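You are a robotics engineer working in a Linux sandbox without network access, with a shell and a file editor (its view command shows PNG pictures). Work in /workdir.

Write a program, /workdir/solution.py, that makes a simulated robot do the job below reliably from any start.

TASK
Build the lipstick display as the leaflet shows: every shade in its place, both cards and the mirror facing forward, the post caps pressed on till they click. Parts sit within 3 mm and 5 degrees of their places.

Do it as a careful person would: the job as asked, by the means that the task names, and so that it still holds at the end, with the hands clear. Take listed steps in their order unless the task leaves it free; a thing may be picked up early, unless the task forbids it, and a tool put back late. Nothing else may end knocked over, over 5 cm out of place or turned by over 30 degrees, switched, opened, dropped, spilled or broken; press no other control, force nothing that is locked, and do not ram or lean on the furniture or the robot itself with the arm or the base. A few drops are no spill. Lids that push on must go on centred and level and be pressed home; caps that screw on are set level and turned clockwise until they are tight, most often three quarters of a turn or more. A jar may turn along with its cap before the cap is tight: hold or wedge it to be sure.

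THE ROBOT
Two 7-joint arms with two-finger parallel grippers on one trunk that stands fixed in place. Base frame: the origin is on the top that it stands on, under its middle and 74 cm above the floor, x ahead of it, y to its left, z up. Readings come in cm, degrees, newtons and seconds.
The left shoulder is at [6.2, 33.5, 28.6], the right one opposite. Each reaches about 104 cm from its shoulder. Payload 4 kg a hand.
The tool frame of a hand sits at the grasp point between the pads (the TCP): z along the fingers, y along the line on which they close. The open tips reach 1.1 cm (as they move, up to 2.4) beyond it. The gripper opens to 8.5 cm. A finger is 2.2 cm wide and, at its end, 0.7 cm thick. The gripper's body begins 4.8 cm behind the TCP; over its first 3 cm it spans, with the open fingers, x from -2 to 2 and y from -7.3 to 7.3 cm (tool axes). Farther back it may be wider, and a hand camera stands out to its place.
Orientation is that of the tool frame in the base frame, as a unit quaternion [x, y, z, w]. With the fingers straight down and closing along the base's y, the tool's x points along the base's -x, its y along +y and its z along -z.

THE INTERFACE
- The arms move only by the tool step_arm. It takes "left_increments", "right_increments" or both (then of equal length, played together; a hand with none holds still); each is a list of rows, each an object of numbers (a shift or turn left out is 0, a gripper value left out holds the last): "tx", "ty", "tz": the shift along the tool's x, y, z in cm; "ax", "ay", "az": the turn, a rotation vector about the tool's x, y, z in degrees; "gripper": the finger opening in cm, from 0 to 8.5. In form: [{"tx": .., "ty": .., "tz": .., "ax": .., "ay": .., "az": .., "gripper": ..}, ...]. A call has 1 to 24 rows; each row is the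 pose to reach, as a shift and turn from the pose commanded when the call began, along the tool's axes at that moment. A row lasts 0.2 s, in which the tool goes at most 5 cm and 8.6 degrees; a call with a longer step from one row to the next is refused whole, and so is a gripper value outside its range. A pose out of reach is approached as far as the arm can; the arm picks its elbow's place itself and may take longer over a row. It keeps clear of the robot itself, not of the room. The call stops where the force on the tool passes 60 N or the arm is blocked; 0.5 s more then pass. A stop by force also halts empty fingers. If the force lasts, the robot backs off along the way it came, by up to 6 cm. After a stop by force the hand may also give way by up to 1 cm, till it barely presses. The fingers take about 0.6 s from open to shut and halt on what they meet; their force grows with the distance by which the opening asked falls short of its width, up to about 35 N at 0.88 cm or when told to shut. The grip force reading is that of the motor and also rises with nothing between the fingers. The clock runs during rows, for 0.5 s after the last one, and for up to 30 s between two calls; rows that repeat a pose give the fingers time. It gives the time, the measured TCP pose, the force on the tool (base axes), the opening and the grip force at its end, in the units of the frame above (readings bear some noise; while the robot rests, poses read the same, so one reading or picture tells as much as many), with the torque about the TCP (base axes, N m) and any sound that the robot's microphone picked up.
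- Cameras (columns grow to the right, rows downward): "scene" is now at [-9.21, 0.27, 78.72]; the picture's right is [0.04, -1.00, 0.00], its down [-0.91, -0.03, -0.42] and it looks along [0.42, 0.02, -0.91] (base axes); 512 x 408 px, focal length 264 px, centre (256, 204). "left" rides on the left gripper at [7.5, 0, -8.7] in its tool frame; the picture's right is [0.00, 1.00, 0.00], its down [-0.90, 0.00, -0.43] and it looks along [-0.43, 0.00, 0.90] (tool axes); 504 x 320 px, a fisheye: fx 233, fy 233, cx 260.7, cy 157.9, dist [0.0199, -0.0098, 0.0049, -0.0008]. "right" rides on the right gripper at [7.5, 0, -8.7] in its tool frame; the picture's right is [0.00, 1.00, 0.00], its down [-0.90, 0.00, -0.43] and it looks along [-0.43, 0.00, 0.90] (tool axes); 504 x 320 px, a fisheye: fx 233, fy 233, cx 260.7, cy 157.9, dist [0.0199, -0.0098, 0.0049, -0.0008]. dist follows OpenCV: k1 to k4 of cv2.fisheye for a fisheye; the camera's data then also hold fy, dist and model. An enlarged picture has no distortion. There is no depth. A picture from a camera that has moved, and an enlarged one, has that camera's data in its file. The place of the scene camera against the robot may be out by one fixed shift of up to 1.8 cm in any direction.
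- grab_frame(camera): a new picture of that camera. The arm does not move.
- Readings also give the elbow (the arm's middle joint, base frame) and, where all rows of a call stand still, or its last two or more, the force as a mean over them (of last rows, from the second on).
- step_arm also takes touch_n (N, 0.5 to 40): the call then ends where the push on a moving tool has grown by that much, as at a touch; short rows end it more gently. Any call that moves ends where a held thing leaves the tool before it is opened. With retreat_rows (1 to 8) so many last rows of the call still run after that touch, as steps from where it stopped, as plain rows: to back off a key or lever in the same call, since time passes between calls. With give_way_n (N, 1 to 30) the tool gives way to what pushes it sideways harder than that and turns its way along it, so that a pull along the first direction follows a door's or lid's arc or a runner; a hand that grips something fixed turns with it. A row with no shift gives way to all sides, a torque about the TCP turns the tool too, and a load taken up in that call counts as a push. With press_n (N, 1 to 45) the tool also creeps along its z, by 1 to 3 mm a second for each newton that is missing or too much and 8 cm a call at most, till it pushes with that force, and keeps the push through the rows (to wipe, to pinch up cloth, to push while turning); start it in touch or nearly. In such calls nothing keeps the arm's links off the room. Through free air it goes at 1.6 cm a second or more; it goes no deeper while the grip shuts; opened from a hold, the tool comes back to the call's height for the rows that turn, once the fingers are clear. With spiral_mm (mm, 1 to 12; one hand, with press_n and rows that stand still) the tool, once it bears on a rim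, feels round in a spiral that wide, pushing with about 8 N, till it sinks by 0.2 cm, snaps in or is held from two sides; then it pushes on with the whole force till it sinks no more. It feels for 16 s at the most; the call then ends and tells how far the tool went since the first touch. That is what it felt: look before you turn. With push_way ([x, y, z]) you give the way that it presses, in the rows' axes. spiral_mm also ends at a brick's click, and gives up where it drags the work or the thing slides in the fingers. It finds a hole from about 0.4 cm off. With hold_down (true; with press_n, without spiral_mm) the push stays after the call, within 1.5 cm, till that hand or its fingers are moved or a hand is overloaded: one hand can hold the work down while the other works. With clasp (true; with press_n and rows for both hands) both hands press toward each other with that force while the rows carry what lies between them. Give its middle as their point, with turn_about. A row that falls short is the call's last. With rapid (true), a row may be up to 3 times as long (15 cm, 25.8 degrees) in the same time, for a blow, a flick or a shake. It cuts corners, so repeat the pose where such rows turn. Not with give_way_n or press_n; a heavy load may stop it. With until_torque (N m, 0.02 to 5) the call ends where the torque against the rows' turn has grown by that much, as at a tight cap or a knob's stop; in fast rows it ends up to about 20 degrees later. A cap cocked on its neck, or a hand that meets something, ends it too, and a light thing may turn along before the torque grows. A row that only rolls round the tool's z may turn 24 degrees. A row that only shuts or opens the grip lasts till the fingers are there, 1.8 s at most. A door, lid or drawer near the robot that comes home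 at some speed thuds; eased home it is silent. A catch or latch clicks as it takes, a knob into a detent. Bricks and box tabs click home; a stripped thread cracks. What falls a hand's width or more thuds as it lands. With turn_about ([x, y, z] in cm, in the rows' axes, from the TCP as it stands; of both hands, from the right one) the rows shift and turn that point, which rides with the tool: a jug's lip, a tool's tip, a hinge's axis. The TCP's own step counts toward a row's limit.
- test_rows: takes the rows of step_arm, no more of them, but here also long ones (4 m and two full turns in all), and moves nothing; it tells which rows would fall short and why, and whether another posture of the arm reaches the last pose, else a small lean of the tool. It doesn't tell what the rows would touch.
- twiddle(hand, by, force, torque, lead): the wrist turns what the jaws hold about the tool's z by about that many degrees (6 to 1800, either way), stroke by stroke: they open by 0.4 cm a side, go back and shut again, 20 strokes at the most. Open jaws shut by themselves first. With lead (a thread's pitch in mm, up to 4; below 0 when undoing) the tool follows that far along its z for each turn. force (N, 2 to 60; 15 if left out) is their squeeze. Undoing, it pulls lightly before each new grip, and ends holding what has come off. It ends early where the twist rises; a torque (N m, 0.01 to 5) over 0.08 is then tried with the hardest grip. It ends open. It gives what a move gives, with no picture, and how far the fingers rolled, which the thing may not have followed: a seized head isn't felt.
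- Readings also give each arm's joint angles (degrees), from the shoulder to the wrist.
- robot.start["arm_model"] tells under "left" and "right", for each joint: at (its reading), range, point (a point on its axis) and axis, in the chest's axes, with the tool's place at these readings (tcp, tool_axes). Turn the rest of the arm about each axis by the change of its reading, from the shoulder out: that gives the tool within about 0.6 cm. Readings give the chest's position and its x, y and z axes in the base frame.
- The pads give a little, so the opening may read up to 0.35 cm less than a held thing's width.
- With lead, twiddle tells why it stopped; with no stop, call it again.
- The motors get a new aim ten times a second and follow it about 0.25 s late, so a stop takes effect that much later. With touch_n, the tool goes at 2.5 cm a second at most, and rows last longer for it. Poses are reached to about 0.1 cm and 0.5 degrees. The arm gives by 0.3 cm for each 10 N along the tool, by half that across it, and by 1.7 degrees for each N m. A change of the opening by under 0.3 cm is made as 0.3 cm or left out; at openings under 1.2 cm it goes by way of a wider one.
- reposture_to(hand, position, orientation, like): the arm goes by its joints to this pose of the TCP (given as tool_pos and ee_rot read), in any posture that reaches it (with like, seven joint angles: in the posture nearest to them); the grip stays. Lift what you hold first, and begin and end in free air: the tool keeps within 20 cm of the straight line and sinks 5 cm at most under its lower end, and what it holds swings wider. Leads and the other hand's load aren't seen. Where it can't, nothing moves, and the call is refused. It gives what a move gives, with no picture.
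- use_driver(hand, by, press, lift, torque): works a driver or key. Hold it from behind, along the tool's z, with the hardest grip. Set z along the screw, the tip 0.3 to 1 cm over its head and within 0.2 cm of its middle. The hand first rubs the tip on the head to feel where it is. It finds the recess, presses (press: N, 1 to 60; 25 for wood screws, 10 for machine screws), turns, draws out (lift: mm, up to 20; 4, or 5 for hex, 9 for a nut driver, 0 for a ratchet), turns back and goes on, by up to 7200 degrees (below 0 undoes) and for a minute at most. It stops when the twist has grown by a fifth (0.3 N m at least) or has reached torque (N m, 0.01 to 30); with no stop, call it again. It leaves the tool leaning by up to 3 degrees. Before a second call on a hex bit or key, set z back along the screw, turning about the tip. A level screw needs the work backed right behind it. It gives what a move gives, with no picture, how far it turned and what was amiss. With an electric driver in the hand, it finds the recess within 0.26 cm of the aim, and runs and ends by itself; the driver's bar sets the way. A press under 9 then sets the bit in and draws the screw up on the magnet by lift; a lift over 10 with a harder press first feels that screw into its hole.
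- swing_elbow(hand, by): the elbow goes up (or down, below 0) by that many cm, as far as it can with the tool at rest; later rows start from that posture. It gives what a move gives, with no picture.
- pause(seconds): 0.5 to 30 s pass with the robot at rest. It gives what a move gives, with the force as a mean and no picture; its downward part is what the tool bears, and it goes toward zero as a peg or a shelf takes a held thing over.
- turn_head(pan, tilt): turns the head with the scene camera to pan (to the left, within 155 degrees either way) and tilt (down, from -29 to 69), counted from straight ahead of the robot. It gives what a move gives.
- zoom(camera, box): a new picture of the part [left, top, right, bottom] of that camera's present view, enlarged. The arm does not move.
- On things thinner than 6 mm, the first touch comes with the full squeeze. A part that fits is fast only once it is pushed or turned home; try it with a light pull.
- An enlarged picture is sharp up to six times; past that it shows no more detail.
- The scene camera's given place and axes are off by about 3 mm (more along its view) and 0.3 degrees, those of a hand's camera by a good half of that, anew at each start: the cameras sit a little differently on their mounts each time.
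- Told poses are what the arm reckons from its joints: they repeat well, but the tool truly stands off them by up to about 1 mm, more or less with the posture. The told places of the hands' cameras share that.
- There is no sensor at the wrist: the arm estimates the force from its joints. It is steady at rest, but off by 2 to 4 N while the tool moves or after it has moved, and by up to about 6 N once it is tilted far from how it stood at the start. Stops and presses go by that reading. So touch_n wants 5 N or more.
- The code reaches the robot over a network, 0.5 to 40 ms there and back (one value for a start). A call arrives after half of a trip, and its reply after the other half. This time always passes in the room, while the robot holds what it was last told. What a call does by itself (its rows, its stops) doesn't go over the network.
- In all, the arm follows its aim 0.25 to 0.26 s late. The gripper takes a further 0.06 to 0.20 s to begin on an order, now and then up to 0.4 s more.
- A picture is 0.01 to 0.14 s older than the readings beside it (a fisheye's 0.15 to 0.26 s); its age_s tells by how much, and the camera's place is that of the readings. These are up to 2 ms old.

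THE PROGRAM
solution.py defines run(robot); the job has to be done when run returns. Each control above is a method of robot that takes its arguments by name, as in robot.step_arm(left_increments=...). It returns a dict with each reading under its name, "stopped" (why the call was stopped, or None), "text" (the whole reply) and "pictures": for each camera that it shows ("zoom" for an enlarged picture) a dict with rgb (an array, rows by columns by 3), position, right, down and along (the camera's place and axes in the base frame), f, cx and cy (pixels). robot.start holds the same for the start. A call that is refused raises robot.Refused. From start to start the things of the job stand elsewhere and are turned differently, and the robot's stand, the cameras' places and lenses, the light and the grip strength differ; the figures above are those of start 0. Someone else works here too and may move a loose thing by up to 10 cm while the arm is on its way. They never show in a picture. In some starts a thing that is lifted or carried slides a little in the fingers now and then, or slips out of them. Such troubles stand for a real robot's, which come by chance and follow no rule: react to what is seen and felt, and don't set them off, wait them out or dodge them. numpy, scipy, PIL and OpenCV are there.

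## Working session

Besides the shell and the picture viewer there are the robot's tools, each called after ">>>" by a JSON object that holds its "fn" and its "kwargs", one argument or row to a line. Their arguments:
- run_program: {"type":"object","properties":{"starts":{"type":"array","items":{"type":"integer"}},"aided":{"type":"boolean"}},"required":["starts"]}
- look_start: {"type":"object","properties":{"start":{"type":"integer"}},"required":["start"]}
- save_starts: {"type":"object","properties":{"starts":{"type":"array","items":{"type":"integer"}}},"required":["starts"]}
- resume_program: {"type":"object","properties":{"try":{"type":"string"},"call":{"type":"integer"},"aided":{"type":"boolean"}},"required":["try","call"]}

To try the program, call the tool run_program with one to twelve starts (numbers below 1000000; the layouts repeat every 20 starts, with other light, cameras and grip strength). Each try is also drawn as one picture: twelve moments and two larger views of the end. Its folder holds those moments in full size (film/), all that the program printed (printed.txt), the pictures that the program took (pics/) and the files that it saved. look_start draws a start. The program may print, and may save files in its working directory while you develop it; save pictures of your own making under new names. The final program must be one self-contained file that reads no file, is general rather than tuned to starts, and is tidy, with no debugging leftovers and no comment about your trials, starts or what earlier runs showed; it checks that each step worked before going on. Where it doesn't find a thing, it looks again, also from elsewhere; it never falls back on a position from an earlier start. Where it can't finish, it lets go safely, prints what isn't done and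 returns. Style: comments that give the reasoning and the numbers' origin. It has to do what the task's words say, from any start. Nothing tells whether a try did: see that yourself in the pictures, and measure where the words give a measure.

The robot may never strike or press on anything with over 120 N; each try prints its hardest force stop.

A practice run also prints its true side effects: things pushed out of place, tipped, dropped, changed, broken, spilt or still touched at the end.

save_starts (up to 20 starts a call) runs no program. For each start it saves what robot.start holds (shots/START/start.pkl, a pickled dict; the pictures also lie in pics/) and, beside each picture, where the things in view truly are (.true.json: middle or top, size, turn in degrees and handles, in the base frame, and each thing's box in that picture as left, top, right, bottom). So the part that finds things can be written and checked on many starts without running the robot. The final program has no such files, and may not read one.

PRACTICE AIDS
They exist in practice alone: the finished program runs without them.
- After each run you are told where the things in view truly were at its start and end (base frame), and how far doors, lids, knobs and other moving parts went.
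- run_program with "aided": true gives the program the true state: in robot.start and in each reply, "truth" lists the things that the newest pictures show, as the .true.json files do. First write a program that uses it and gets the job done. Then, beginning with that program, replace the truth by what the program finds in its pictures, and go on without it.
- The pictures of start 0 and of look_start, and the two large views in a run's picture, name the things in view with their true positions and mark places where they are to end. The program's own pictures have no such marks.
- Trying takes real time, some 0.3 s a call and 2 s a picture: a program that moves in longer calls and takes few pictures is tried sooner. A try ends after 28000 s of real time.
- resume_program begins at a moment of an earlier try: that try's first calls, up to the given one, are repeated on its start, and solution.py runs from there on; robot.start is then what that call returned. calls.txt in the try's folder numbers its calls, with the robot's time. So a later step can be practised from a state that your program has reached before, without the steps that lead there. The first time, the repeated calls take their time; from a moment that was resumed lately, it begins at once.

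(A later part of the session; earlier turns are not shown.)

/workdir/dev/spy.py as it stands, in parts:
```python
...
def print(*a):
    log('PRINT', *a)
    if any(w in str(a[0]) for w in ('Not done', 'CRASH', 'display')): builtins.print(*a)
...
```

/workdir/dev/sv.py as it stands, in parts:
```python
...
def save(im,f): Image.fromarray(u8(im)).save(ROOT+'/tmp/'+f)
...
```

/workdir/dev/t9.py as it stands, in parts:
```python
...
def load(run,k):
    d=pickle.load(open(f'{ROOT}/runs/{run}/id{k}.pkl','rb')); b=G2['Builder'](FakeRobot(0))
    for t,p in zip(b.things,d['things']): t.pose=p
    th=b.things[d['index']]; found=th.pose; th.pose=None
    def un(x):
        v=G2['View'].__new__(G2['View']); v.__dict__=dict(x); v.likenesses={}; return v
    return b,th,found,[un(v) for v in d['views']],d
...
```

View /workdir/tmp/a.png

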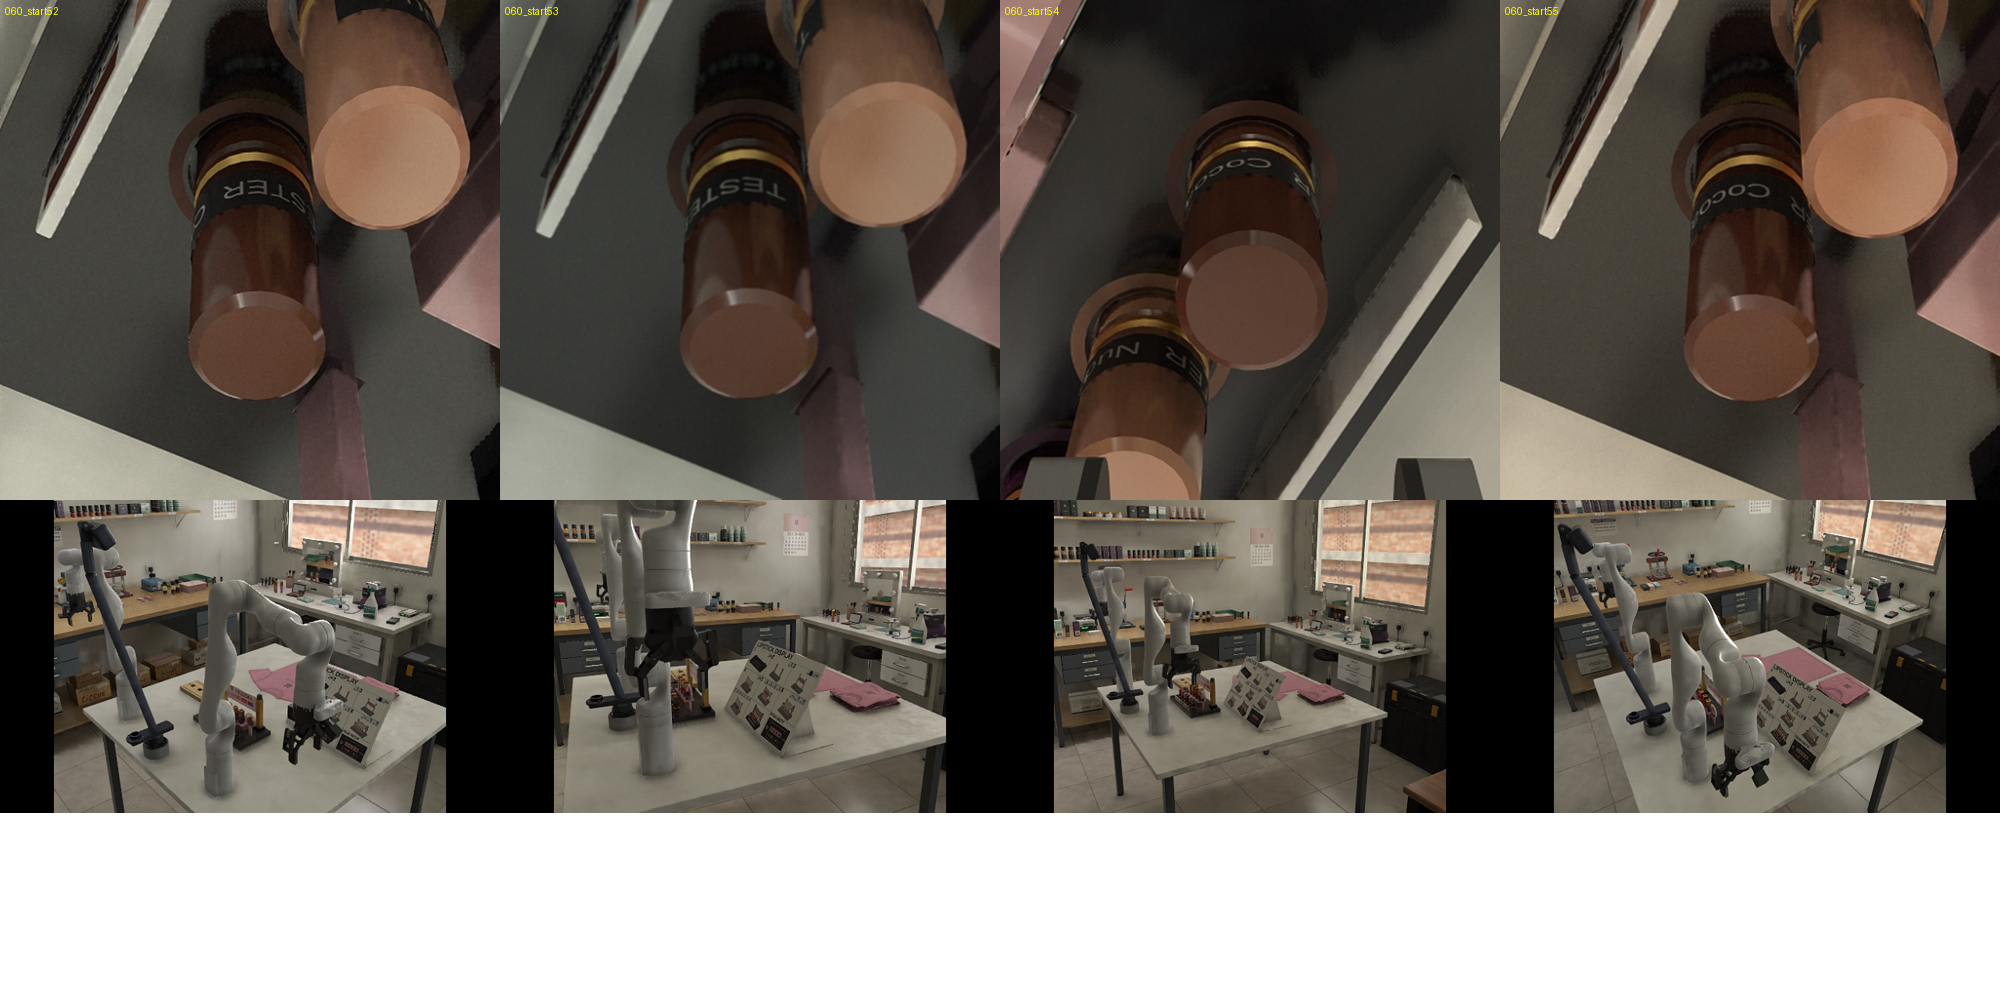

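```bash
cd /workdir; rm -f tmp/a.png; cat > dev/ends.py <<'E'
# the widest late picture of each run, and the display in the last film frame
import sys,glob,re,json
from PIL import Image, ImageDraw
runs=sorted(d for a in sys.argv[1:] for d in glob.glob(f'/workdir/runs/{a}*'))
o=Image.new('RGB',(500*min(len(runs),4),500*((len(runs)+3)//4)),'white')
for k,d in enumerate(runs):
    ps=sorted(glob.glob(d+'/pics/*_zoom.png'),key=lambda p:int(re.findall(r'(\d+)_zoom',p)[0]))
    ps=ps[int(len(ps)*.7):]; f=[json.load(open(p[:-3]+'json'))['f'] for p in ps]
    p=[p for p,g in zip(ps,f) if g<min(f)*1.9][-1]
    i=Image.open(p).resize((500,500)); ImageDraw.Draw(i).text((5,5),d[-11:]+' '+p[-13:],fill='yellow'); o.paste(i,(500*(k%4),500*(k//4)))
o.save('/workdir/tmp/a.png')
E
python3 dev/ends.py 060
```

```text
(no output)
```

View /workdir/tmp/a.png

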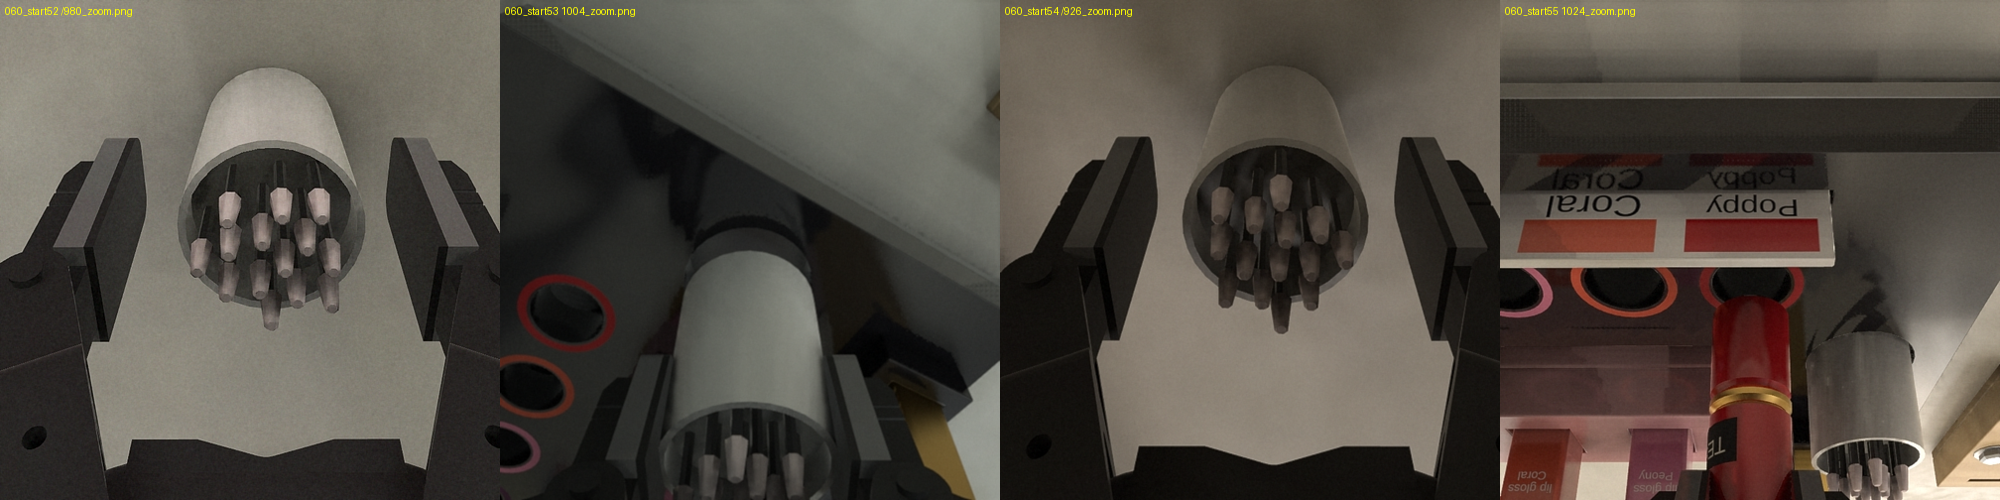

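```bash
cd /workdir && cat src/*.py | cmp - solution.py && echo same && wc -l solution.py && ls && ls runs 2>/dev/null | tail -5
```

```text
same
2145 solution.py
__pycache__
dev
pics
runs
shots
solution.py
src
start0
tmp
059_start46
060_start52
060_start53
060_start54
060_start55
```

>>> {"fn": "run_program", "kwargs": {
  "starts": [56,57,58,59]
}}

```text
start 56: the program ran to its end; ended at 1350 s after 1156 calls; force stops 0; side effects: none; picture: runs/061_start56/film.png
truly, at the start (base frame, cm): grooved post middle [42.0, 40.0, 8.9], turned -90.0 degrees; grooved post middle [42.0, 34.0, 8.9], turned -90.0 degrees; header card middle [46.3, 31.5, 4.0], turned -90.0 degrees; shade strip middle [37.7, 31.5, 2.4], turned -90.0 degrees; round mirror middle [42.0, 24.5, 6.6], turned -90.0 degrees; gloss riser middle [61.9, 30.6, 2.2], turned 118.0 degrees; wand pot middle [30.2, 26.1, 3.4], turned -129.0 degrees; red tester lipstick middle [13.7, -26.0, 3.6], turned -91.0 degrees; orange tester lipstick middle [15.5, -4.3, 3.6], turned -104.0 degrees; pink tester lipstick middle [28.9, -21.0, 3.6], turned -112.0 degrees; purple tester lipstick middle [21.5, -15.5, 3.6], turned 87.0 degrees; beige tester lipstick middle [15.6, 1.1, 3.6], turned -59.0 degrees; brown tester lipstick middle [19.2, -38.2, 3.6], turned -163.0 degrees; pink tester gloss middle [30.7, -37.5, 3.9], turned -65.0 degrees; orange tester gloss middle [36.0, -36.2, 3.9], turned -83.0 degrees; red tester gloss middle [42.0, -21.7, 3.9], turned -99.0 degrees
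truly, at the end (base frame, cm): grooved post middle [39.2, 10.5, 9.2], turned -90.0 degrees; grooved post middle [39.2, -12.5, 9.2], turned 90.0 degrees; header card middle [39.2, -1.1, 13.1], turned -90.0 degrees; shade strip middle [25.7, -1.1, 2.7], turned -90.0 degrees; round mirror middle [33.0, -13.8, 6.9], turned -90.0 degrees; gloss riser middle [34.0, -0.9, 3.0], turned 90.0 degrees; wand pot middle [32.9, 11.8, 4.2], turned 6.0 degrees; red tester lipstick middle [28.9, 8.0, 4.4], turned -31.0 degrees; orange tester lipstick middle [28.8, 4.4, 4.4], turned -119.0 degrees; pink tester lipstick middle [28.8, 0.8, 4.4], turned -157.0 degrees; purple tester lipstick middle [28.8, -2.8, 4.4], turned 162.0 degrees; beige tester lipstick middle [28.8, -6.4, 4.4], turned -89.0 degrees; brown tester lipstick middle [28.7, -10.0, 4.4], turned -28.0 degrees; pink tester gloss middle [34.0, 5.1, 7.3], turned -90.0 degrees; orange tester gloss middle [33.9, 1.1, 7.3], turned -90.0 degrees; red tester gloss middle [33.9, -2.9, 7.3], turned -90.0 degrees
The display is built.

start 57: the program ran to its end; ended at 1535 s after 1369 calls; force stops 0; side effects: none; picture: runs/061_start57/film.png
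truly, at the start (base frame, cm): grooved post middle [42.0, 40.0, 8.9], turned -90.0 degrees; grooved post middle [42.0, 34.0, 8.9], turned -90.0 degrees; header card middle [46.3, 31.5, 4.0], turned -90.0 degrees; shade strip middle [37.7, 31.5, 2.4], turned -90.0 degrees; round mirror middle [42.0, 24.5, 6.6], turned -90.0 degrees; gloss riser middle [44.9, 49.9, 2.2], turned 164.0 degrees; wand pot middle [47.4, 8.8, 3.4], turned -109.0 degrees; red tester lipstick middle [34.1, -34.3, 3.6], turned -9.0 degrees; orange tester lipstick middle [17.1, -23.3, 3.6], turned -173.0 degrees; pink tester lipstick middle [33.0, -44.3, 3.6], turned 137.0 degrees; purple tester lipstick middle [30.6, -38.6, 3.6], turned 118.0 degrees; beige tester lipstick middle [33.0, -51.8, 3.6], turned -85.0 degrees; brown tester lipstick middle [54.0, 2.5, 3.6], turned 161.0 degrees; pink tester gloss middle [37.0, -40.0, 3.9], turned -92.0 degrees; orange tester gloss middle [44.2, -46.4, 3.9], turned -72.0 degrees; red tester gloss middle [39.6, -24.0, 3.9], turned -88.0 degrees
truly, at the end (base frame, cm): grooved post middle [39.2, 10.5, 9.2], turned -90.0 degrees; grooved post middle [39.2, -12.5, 9.2], turned 90.0 degrees; header card middle [39.2, -1.1, 13.1], turned -90.0 degrees; shade strip middle [25.7, -1.0, 2.7], turned -90.0 degrees; round mirror middle [33.0, -13.8, 6.9], turned -90.0 degrees; gloss riser middle [34.0, -1.0, 3.0], turned 90.0 degrees; wand pot middle [33.0, 11.8, 4.2], turned -109.0 degrees; red tester lipstick middle [28.8, 8.0, 4.4], turned 96.0 degrees; orange tester lipstick middle [28.8, 4.4, 4.4], turned -98.0 degrees; pink tester lipstick middle [28.8, 0.8, 4.4], turned -178.0 degrees; purple tester lipstick middle [28.8, -2.7, 4.4], turned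 -108.0 degrees; beige tester lipstick middle [28.7, -6.3, 4.4], turned -10.0 degrees; brown tester lipstick middle [28.8, -10.0, 4.4], turned -110.0 degrees; pink tester gloss middle [34.0, 5.0, 7.3], turned -90.0 degrees; orange tester gloss middle [34.0, 1.0, 7.3], turned -90.0 degrees; red tester gloss middle [34.0, -3.0, 7.3], turned -90.0 degrees
Trouble: the post cap is not at the place where it should be.
The display is built.

start 58: the program ran to its end; ended at 1340 s after 1145 calls; force stops 0; side effects: none; picture: runs/061_start58/film.png
truly, at the start (base frame, cm): grooved post middle [42.0, 35.0, 8.9], turned -90.0 degrees; grooved post middle [42.0, 29.0, 8.9], turned -90.0 degrees; header card middle [46.3, 26.5, 4.0], turned -90.0 degrees; shade strip middle [37.7, 26.5, 2.4], turned -90.0 degrees; round mirror middle [42.0, 19.5, 6.6], turned -90.0 degrees; gloss riser middle [29.3, 29.1, 2.2], turned 84.0 degrees; wand pot middle [11.1, -4.6, 3.4], turned -148.0 degrees; red tester lipstick middle [29.4, -29.8, 3.6], turned 127.0 degrees; orange tester lipstick middle [36.0, -49.0, 3.6], turned -3.0 degrees; pink tester lipstick middle [30.9, -37.3, 3.6], turned 32.0 degrees; purple tester lipstick middle [35.1, -60.9, 3.6], turned -147.0 degrees; beige tester lipstick middle [16.8, -4.1, 3.6], turned 46.0 degrees; brown tester lipstick middle [47.3, -10.6, 3.6], turned -140.0 degrees; pink tester gloss middle [45.5, -43.9, 3.9], turned -93.0 degrees; orange tester gloss middle [41.8, -48.4, 3.9], turned -91.0 degrees; red tester gloss middle [34.9, -26.5, 3.9], turned -62.0 degrees
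truly, at the end (base frame, cm): grooved post middle [39.2, 5.5, 9.2], turned -90.0 degrees; grooved post middle [39.2, -17.5, 9.2], turned 90.0 degrees; header card middle [39.3, -6.0, 13.1], turned -90.0 degrees; shade strip middle [25.7, -6.0, 2.7], turned -90.0 degrees; round mirror middle [33.0, -18.8, 6.9], turned -90.0 degrees; gloss riser middle [34.1, -6.0, 3.0], turned 90.0 degrees; wand pot middle [32.9, 6.9, 4.2], turned -13.0 degrees; red tester lipstick middle [28.8, 3.1, 4.4], turned -157.0 degrees; orange tester lipstick middle [28.9, -0.7, 4.4], turned 87.0 degrees; pink tester lipstick middle [28.8, -4.2, 4.4], turned -177.0 degrees; purple tester lipstick middle [28.8, -7.8, 4.4], turned 19.0 degrees; beige tester lipstick middle [28.8, -11.4, 4.4], turned 90.0 degrees; brown tester lipstick middle [28.8, -14.9, 4.4], turned -50.0 degrees; pink tester gloss middle [34.1, 0.0, 7.3], turned -90.0 degrees; orange tester gloss middle [34.1, -4.0, 7.3], turned -90.0 degrees; red tester gloss middle [34.1, -8.0, 7.3], turned -90.0 degrees
The display is built.

start 59: the program ran to its end; ended at 1961 s after 1631 calls; force stops 0; side effects: none; picture: runs/061_start59/film.png
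truly, at the start (base frame, cm): grooved post middle [42.0, 50.0, 8.9], turned -90.0 degrees; grooved post middle [42.0, 44.0, 8.9], turned -90.0 degrees; header card middle [46.3, 41.5, 4.0], turned -90.0 degrees; shade strip middle [37.7, 41.5, 2.4], turned -90.0 degrees; round mirror middle [42.0, 34.5, 6.6], turned -90.0 degrees; gloss riser middle [12.8, 51.3, 2.2], turned -174.0 degrees; wand pot middle [49.6, 14.0, 3.4], turned -25.0 degrees; red tester lipstick middle [12.3, 3.8, 3.6], turned -37.0 degrees; orange tester lipstick middle [18.0, 5.8, 3.6], turned 132.0 degrees; pink tester lipstick middle [26.6, -35.4, 3.6], turned -126.0 degrees; purple tester lipstick middle [16.6, -0.7, 3.6], turned -115.0 degrees; beige tester lipstick middle [24.8, -26.3, 3.6], turned 36.0 degrees; brown tester lipstick middle [26.9, -13.0, 3.6], turned -165.0 degrees; pink tester gloss middle [30.7, -18.3, 3.9], turned -119.0 degrees; orange tester gloss middle [33.5, -32.8, 3.9], turned -117.0 degrees; red tester gloss middle [33.4, -11.6, 3.9], turned -127.0 degrees
truly, at the end (base frame, cm): grooved post middle [39.2, 20.5, 9.2], turned -90.0 degrees; grooved post middle [39.2, -2.5, 9.2], turned 90.0 degrees; header card middle [39.2, 9.0, 13.1], turned -90.0 degrees; shade strip middle [25.7, 9.0, 2.7], turned -90.0 degrees; round mirror middle [33.0, -3.8, 6.9], turned -90.0 degrees; gloss riser middle [34.0, 9.0, 3.0], turned 90.0 degrees; wand pot middle [33.0, 21.9, 4.2], turned 126.0 degrees; red tester lipstick middle [28.7, 18.0, 4.4], turned 53.0 degrees; orange tester lipstick middle [28.8, 14.5, 4.4], turned 147.0 degrees; purple tester lipstick middle [28.8, 7.3, 4.4], turned -99.0 degrees; beige tester lipstick middle [28.8, 3.6, 4.4], turned 141.0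 degrees; brown tester lipstick middle [28.8, 0.1, 4.4], turned -90.0 degrees; pink tester gloss middle [34.1, 15.0, 7.3], turned -90.0 degrees; red tester gloss middle [34.0, 7.0, 7.3], turned -90.0 degrees; purple tester gloss middle [34.0, 3.0, 7.3], turned -91.0 degrees; post cap middle [39.2, -2.5, 17.9], turned -156.0 degrees
Trouble: the gloss riser is not at the place where it should be.
Trouble: the gloss riser has slipped out of the fingers.
Trouble: the gloss riser has slipped out of the fingers.
Trouble: the orange gloss has slipped out of the fingers.
The display is built.
```

View /workdir/runs/061_start57/film.png

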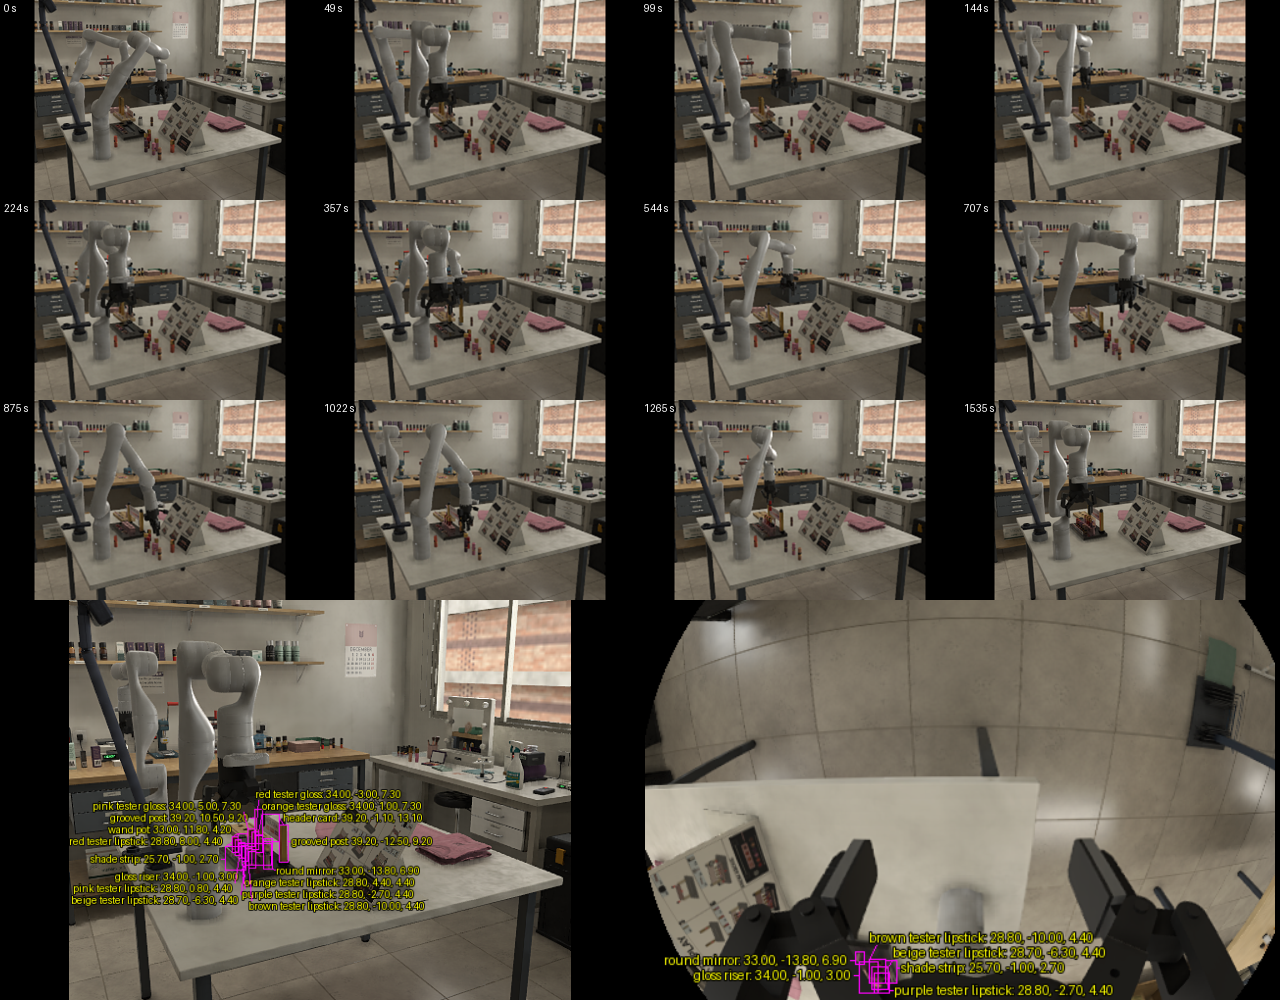

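View /workdir/runs/061_start59/film.png

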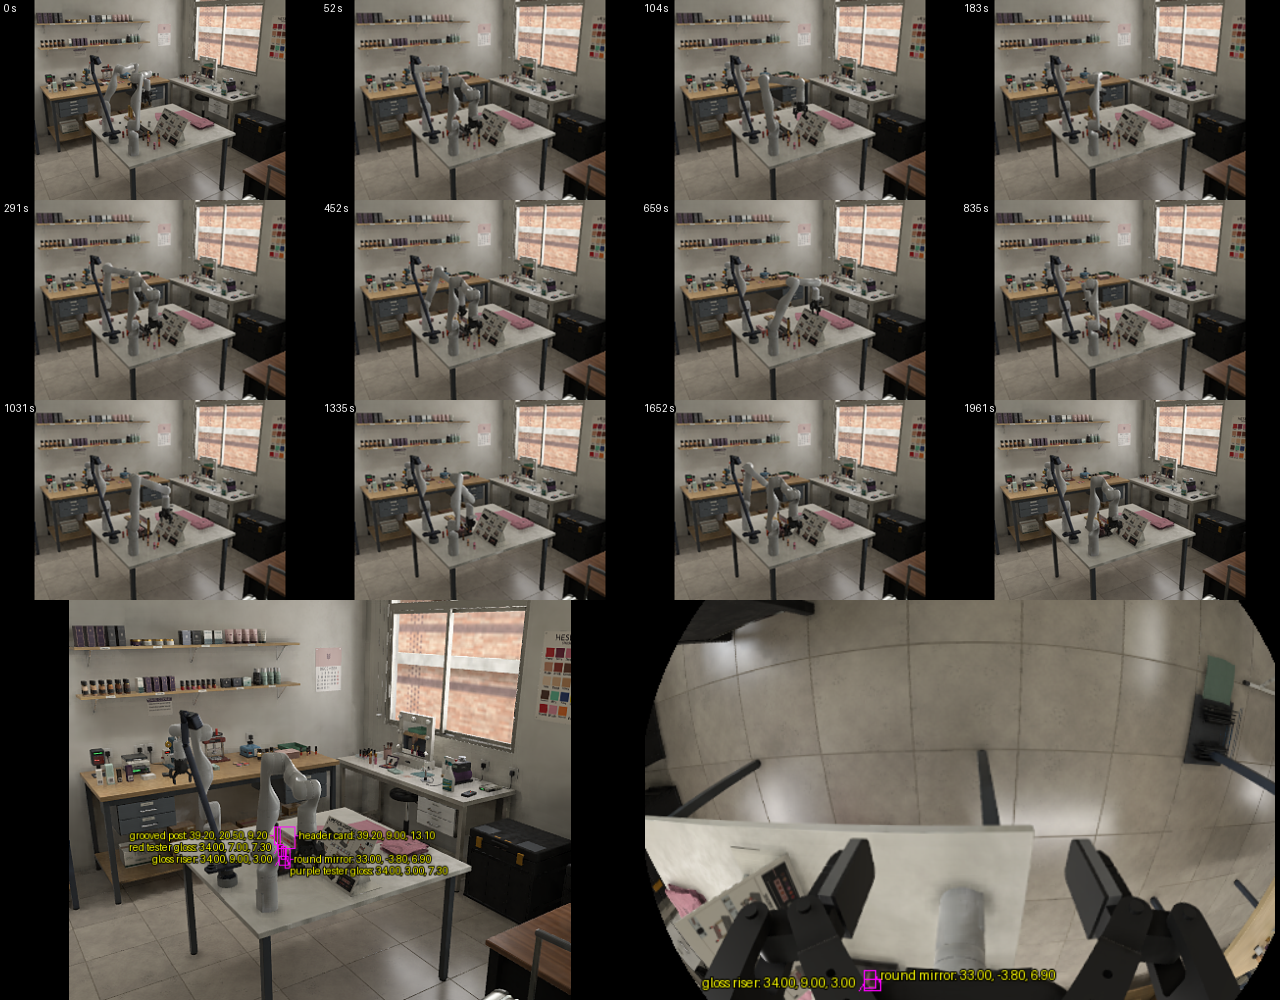

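```bash
cd /workdir && ls runs/061_start57 runs/061_start57/film; cat runs/061_start57/printed.txt; tail -5 runs/061_start57/calls.txt; ls runs/061_start57/pics | tail -8; cat dev/ends.py
```

```text
runs/061_start57:
calls.txt
film
film.png
pics
printed.txt
solution.py

runs/061_start57/film:
00_0s.png
01_49s.png
02_99s.png
03_144s.png
04_224s.png
05_357s.png
06_544s.png
07_707s.png
08_875s.png
09_1022s.png
10_1265s.png
11_1535s.png
Trouble: the post cap is not at the place where it should be.
The display is built.
1365 1528.8 s step_arm
1366 1529.6 s swing_elbow
1367 1532.7 s reposture_to
1368 1533.6 s step_arm
1369 1534.6 s pause
979_zoom.json
979_zoom.png
988_zoom.json
988_zoom.png
993_zoom.json
993_zoom.png
997_zoom.json
997_zoom.png
# the widest late picture of each run, and the display in the last film frame
import sys,glob,re,json
from PIL import Image, ImageDraw
runs=sorted(d for a in sys.argv[1:] for d in glob.glob(f'/workdir/runs/{a}*'))
o=Image.new('RGB',(500*min(len(runs),4),500*((len(runs)+3)//4)),'white')
for k,d in enumerate(runs):
    ps=sorted(glob.glob(d+'/pics/*_zoom.png'),key=lambda p:int(re.findall(r'(\d+)_zoom',p)[0]))
    ps=ps[int(len(ps)*.7):]; f=[json.load(open(p[:-3]+'json'))['f'] for p in ps]
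    p=[p for p,g in zip(ps,f) if g<min(f)*1.9][-1]
    i=Image.open(p).resize((500,500)); ImageDraw.Draw(i).text((5,5),d[-11:]+' '+p[-13:],fill='yellow'); o.paste(i,(500*(k%4),500*(k//4)))
o.save('/workdir/tmp/a.png')
```

```bash
cd /workdir && cat > dev/sheet.py <<'E'
# contact sheet of a run's pictures between two call numbers
import sys,glob,re
from PIL import Image, ImageDraw
d=sys.argv[1]; a,b=int(sys.argv[2]),int(sys.argv[3]); S=int(sys.argv[4]) if len(sys.argv)>4 else 200
ps=[(int(re.findall(r'/(\d+)_',p)[-1]),p) for p in glob.glob(f'/workdir/runs/{d}/pics/*.png')]
ps=sorted(x for x in ps if a<=x[0]<=b)
n=1600//S
o=Image.new('RGB',(S*n,S*((len(ps)+n-1)//n)),'white')
for k,(c,p) in enumerate(ps):
    i=Image.open(p).convert('RGB'); i.thumbnail((S,S)); ImageDraw.Draw(i).text((3,3),p.split('/')[-1],fill='cyan'); o.paste(i,(S*(k%n),S*(k//n)))
o.save('/workdir/tmp/a.png'); print(len(ps),o.size)
E
ls runs/061_start59/pics/*.png | wc -l; ls runs/061_start59/pics/*.png | sed 's/.*\///' | sort -n | tail -3; python3 dev/sheet.py 061_start59 1380 1700 200; sed -n 1,200p src/k_job.py
```

```text
279
1683_zoom.png
1689_zoom.png
1693_zoom.png
57 (1600, 1600)


# ---------------------------------------------------------------------------------------------------------------------
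# The job
# ---------------------------------------------------------------------------------------------------------------------

ROUNDS = 8          # how often a part is tried; getting at a fallen one may take five rounds


def stands_at(frame, place):
    """The task allows 0.3 cm and 5 degrees."""
    return norm((frame - place)[:3, 3]) < 0.3 and tilt_of(frame) < 3


class Builder(Fetcher):
    @property
    def clicks(self):
        return sum(arm.clicks for arm in self.arms)

    def insert(self, thing, place, depth, holders):
        if not stands_at(thing.pose, place):        # one that slips out over its hole may drop in
            self.let_go(self.lower(self.fetch(thing, place), depth, holders))

    def into_base(self, thing, spot, yaw=0, rim=BASE_TOP):
        self.insert(thing, self.base.pose @ shift(*spot, FLOOR) @ turn(z=yaw), rim - FLOOR, [self.base])

    def into_riser(self, thing, hole):
        self.insert(thing, self.riser.pose @ shift(*hole, RISER_TOP - HOLE), HOLE, [self.riser])

    def slide_header(self, thing):
        left, right = (post.pose[:3, 3] for post in self.posts)
        middle = shift(*(left + right) / 2) @ turn(z=bearing_of(left - right) - 90)
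        self.insert(thing, middle @ shift(z=POST_TOP - GROOVE), GROOVE, self.posts)

    def cap_post(self, thing, holder, clicks):
        """Sets a cap on its peg and presses it with the shut fingertips till there are more clicks than before."""
        self.insert(thing, holder.pose @ shift(z=POST_TOP), PEG, [holder])
        over = level(thing.pose) @ shift(z=CAP_TOP + finger_reach(0) + 3)
        if not self.go_to_any([over @ fingers_down(yaw) for yaw in range(0, 360, 30)], 0.0):
            raise Trouble("no hand gets over the post cap")
        arm = self.working
        top = shift(z=-3) @ arm.pose
        self.move(arm, [shift(z=0.6) @ top])
        arm.touch(shift(z=-0.5) @ top)
        for force in (15, 25, 35, 45):      # push fits take up to 45 N
            if self.clicks == clicks:
                arm.press(force)
        self.move(arm, [shift(z=5) @ top], step=1.0)
        if self.clicks == clicks:
            raise Lost("the post cap did not click", thing.pose)

    def set_riser(self, thing):
        """The header card leaves no room for an upright hand over the riser's recess. So the riser goes in leaning
        forward, as deep as the recess takes it that way, and slides home when it is let go."""
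        home = self.base.pose @ shift(*RISER_PLACE, FLOOR)
        if stands_at(thing.pose, home):
            return
        entry = self.base.pose @ shift(*RISER_PLACE, BASE_TOP) @ shift(x=-2.05) @ turn(y=-8.6) @ shift(2, 0, -0.85)
        place = self.fetch(thing, entry)
        hold, arm = self.hold, self.hold.arm
        hold.rests += [home, place]
        self.travel(arm, hold.hand_at(shift(-0.5, 0, 2) @ place))
        self.regard()
        place = self.sight(place, 1, [self.base])
        self.move(arm, [hold.hand_at(shift(z=1.2) @ place)])
        arm.touch(hold.hand_at(place))
        view = self.let_go(home, (-0.2, 0, 1.2))
        found, _ = best_of(fit(thing.solids, frame, [view], (0.2, 0.1, 0.5, 2, 4, 0.3), self.screens(thing))
                           for frame in (thing.pose, entry))
        if not stands_at(found, home):
            thing.pose = found
            raise Trouble("the gloss riser has not slid home")

    def steps(self):
        """The leaflet's seven steps. Each gives its parts, each with how it goes in, and the parts that it rests on."""
        yield {post: partial(self.into_base, spot=spot, yaw=yaw, rim=SOCKET_TOP)
               for post, spot, yaw in zip(self.posts, SOCKETS, (0, 180))}, []
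        yield {self.header: self.slide_header}, self.posts
        for cap, post in zip(self.caps, self.posts):
            yield {cap: partial(self.cap_post, holder=post, clicks=self.clicks)}, [self.header]
        yield {self.riser: self.set_riser}, []
        yield {gloss: partial(self.into_riser, hole=hole)
               for gloss, hole in zip(self.glosses, RISER_HOLES)}, [self.riser]
        for parts in (zip((self.mirror, self.strip, self.pot), (MIRROR_PLACE, STRIP_PLACE, POT_PLACE)),
                      zip(self.lipsticks, RINGS)):
            yield {thing: partial(self.into_base, spot=spot) for thing, spot in parts}, []

    def works(self, task, thing):
        """Runs a task on a part. If it goes wrong, that is told and the hand rises clear."""
        try:
            task(thing)
            return True
        except Trouble as trouble:
            print(f"Trouble: {trouble}.")
            if isinstance(trouble, Lost):
                thing.pose, thing.haunts = None, trouble.haunts
            if (arm := self.working) and arm.pose[2, 3] < 2 * OVER_PARTS:
                arm.follow([shift(z=np.clip(arm.headroom(arm.pose), 0, 5)) @ arm.pose], step=1.0)
            return False

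    def attempt(self, thing, action):
        """Tries to put in one part. After a failure the hand is freed, and lost parts are looked for at once, lest the
        hand knock them over."""
        known = [other for other in self.loose if other is not thing and other.pose is not None]
        if thing.pose is not None and self.works(action, thing):
            self.done.add(thing)
        if self.hold:
            self.works(self.put_back, thing)
        for other in [thing] + known:
            if other.pose is None:
                self.works(self.find, other)

    def build(self):
        """Works through the steps; within one, a part that fails waits till the others are out of its way. What is
        still left at the end is tried again, as the table is clear by then."""
        self.survey()
        for parts, supports in itertools.chain(self.steps(), self.steps()):
            barred = {thing: {ROOMY: [], TIGHT: []} for thing in parts}
            for _, thing in itertools.product(range(ROUNDS), parts):
                if thing not in self.done and self.done.issuperset(supports):
                    self.barred = barred[thing]
                    self.attempt(thing, parts[thing])
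        self.engage(None)


def run(robot):
    builder = Builder(robot)
    try:
        builder.build()
    except Trouble as trouble:
        print(f"Trouble: {trouble}.")
    missing = [thing.name for thing in builder.racked + builder.loose if thing not in builder.done]
    print(f"Not done: {', '.join(missing)}." if missing else "The display is built.")
```

View /workdir/tmp/a.png

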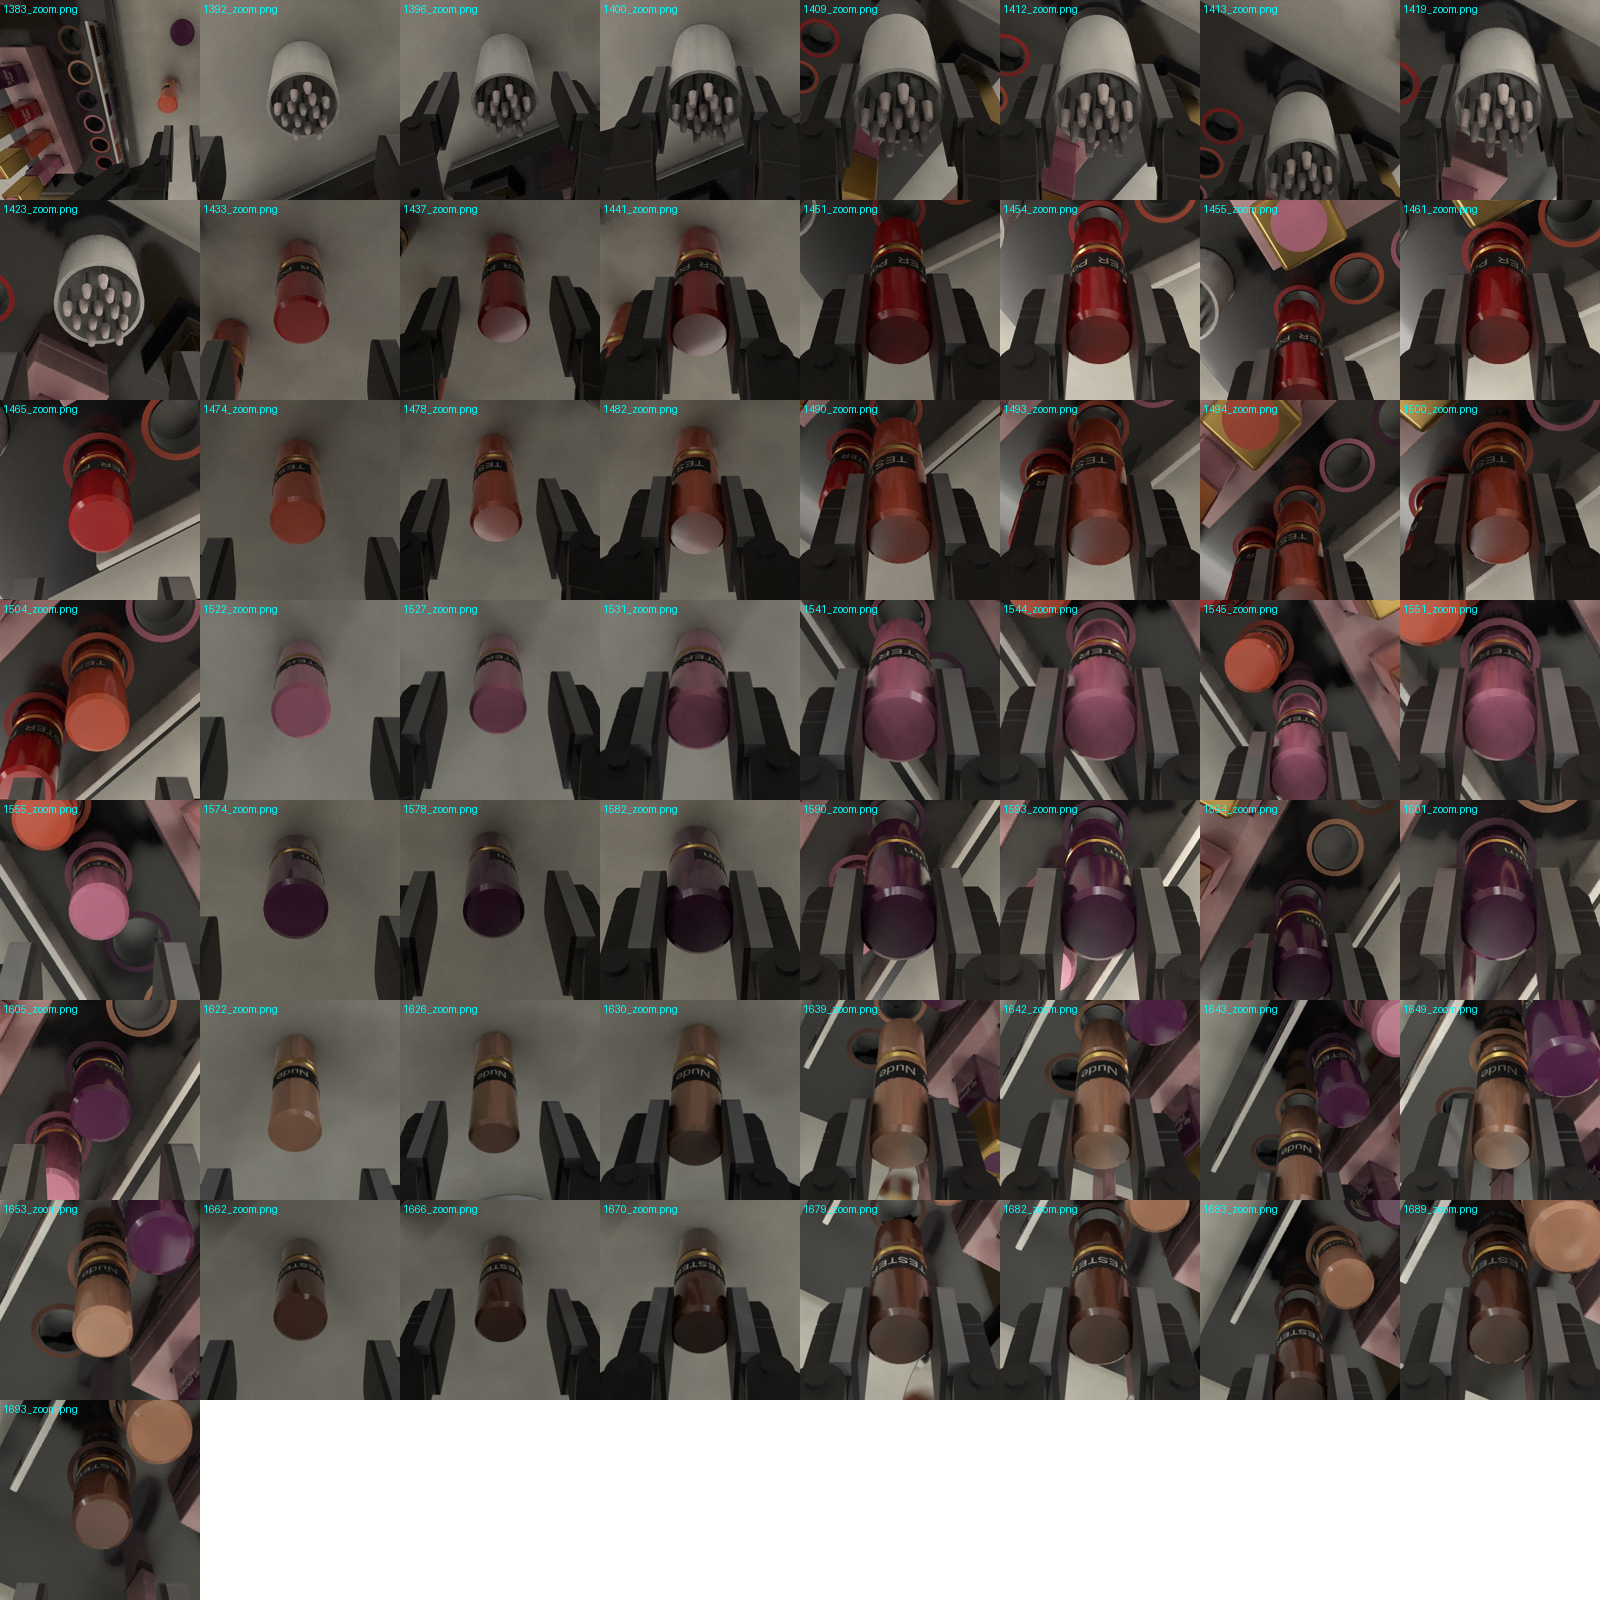

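```bash
cd /workdir && python3 dev/sheet.py 061_start57 215 480 200; grep -n "not at the place" -B22 -A6 src/*.py | cut -c1-150 | head -60
```

```text
41 (1600, 1200)
src/j_handler.py-20-
src/j_handler.py-21-class Handler(Finder):
src/j_handler.py-22-    def choose(self, thing, places):
src/j_handler.py-23-        """A plan whose ways are free and that the robot itself finds within reach, or None. Tight ways come last."""
src/j_handler.py-24-        cloud = self.cloud(thing)
src/j_handler.py-25-        for rooms, barred in self.barred.items():
src/j_handler.py-26-            for _ in range(12):
src/j_handler.py-27-                if (plan := plan_move(self.arms, thing, thing.pose, places, cloud, barred)) is None:
src/j_handler.py-28-                    break
src/j_handler.py-29-                pick, put = thing.pose @ plan.spin @ plan.grasp.hand, plan.place @ plan.grasp.hand
src/j_handler.py-30-                solids = hand_solids(plan.opening) + placed(thing.solids, inverse(plan.grasp.hand))
src/j_handler.py-31-                if self.can_go(plan.arm, [pick, put], solids, cloud, rooms):
src/j_handler.py-32-                    return plan
src/j_handler.py-33-                barred.append((plan.arm, put if self.can_go(plan.arm, [pick], solids, cloud, rooms) else pick))
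src/j_handler.py-34-        return None
src/j_handler.py-35-
src/j_handler.py-36-    def look_again(self, arm, thing, reach, twist):
src/j_handler.py-37-        """Checks that a thing rests where it is thought to, and notes just where."""
src/j_handler.py-38-        arm.rest()
src/j_handler.py-39-        view = self.look_at(arm, thing, thing.pose, 1.0)
src/j_handler.py-40-        found, quality = self.settle(thing, thing.pose, [view], reach, twist)
src/j_handler.py-41-        if quality < SEEN:
src/j_handler.py:42:            raise Lost(f"the {thing.name} is not at the place where it should be", thing.pose)
src/j_handler.py-43-        thing.pose = found
src/j_handler.py-44-        return view
src/j_handler.py-45-
src/j_handler.py-46-    def take(self, thing, plan):
src/j_handler.py-47-        """Comes down on a thing in stages with a look at each, since it may be moved while the arm is on its way."""
src/j_handler.py-48-        arm, grasp = plan.arm, plan.spin @ plan.grasp.hand
```

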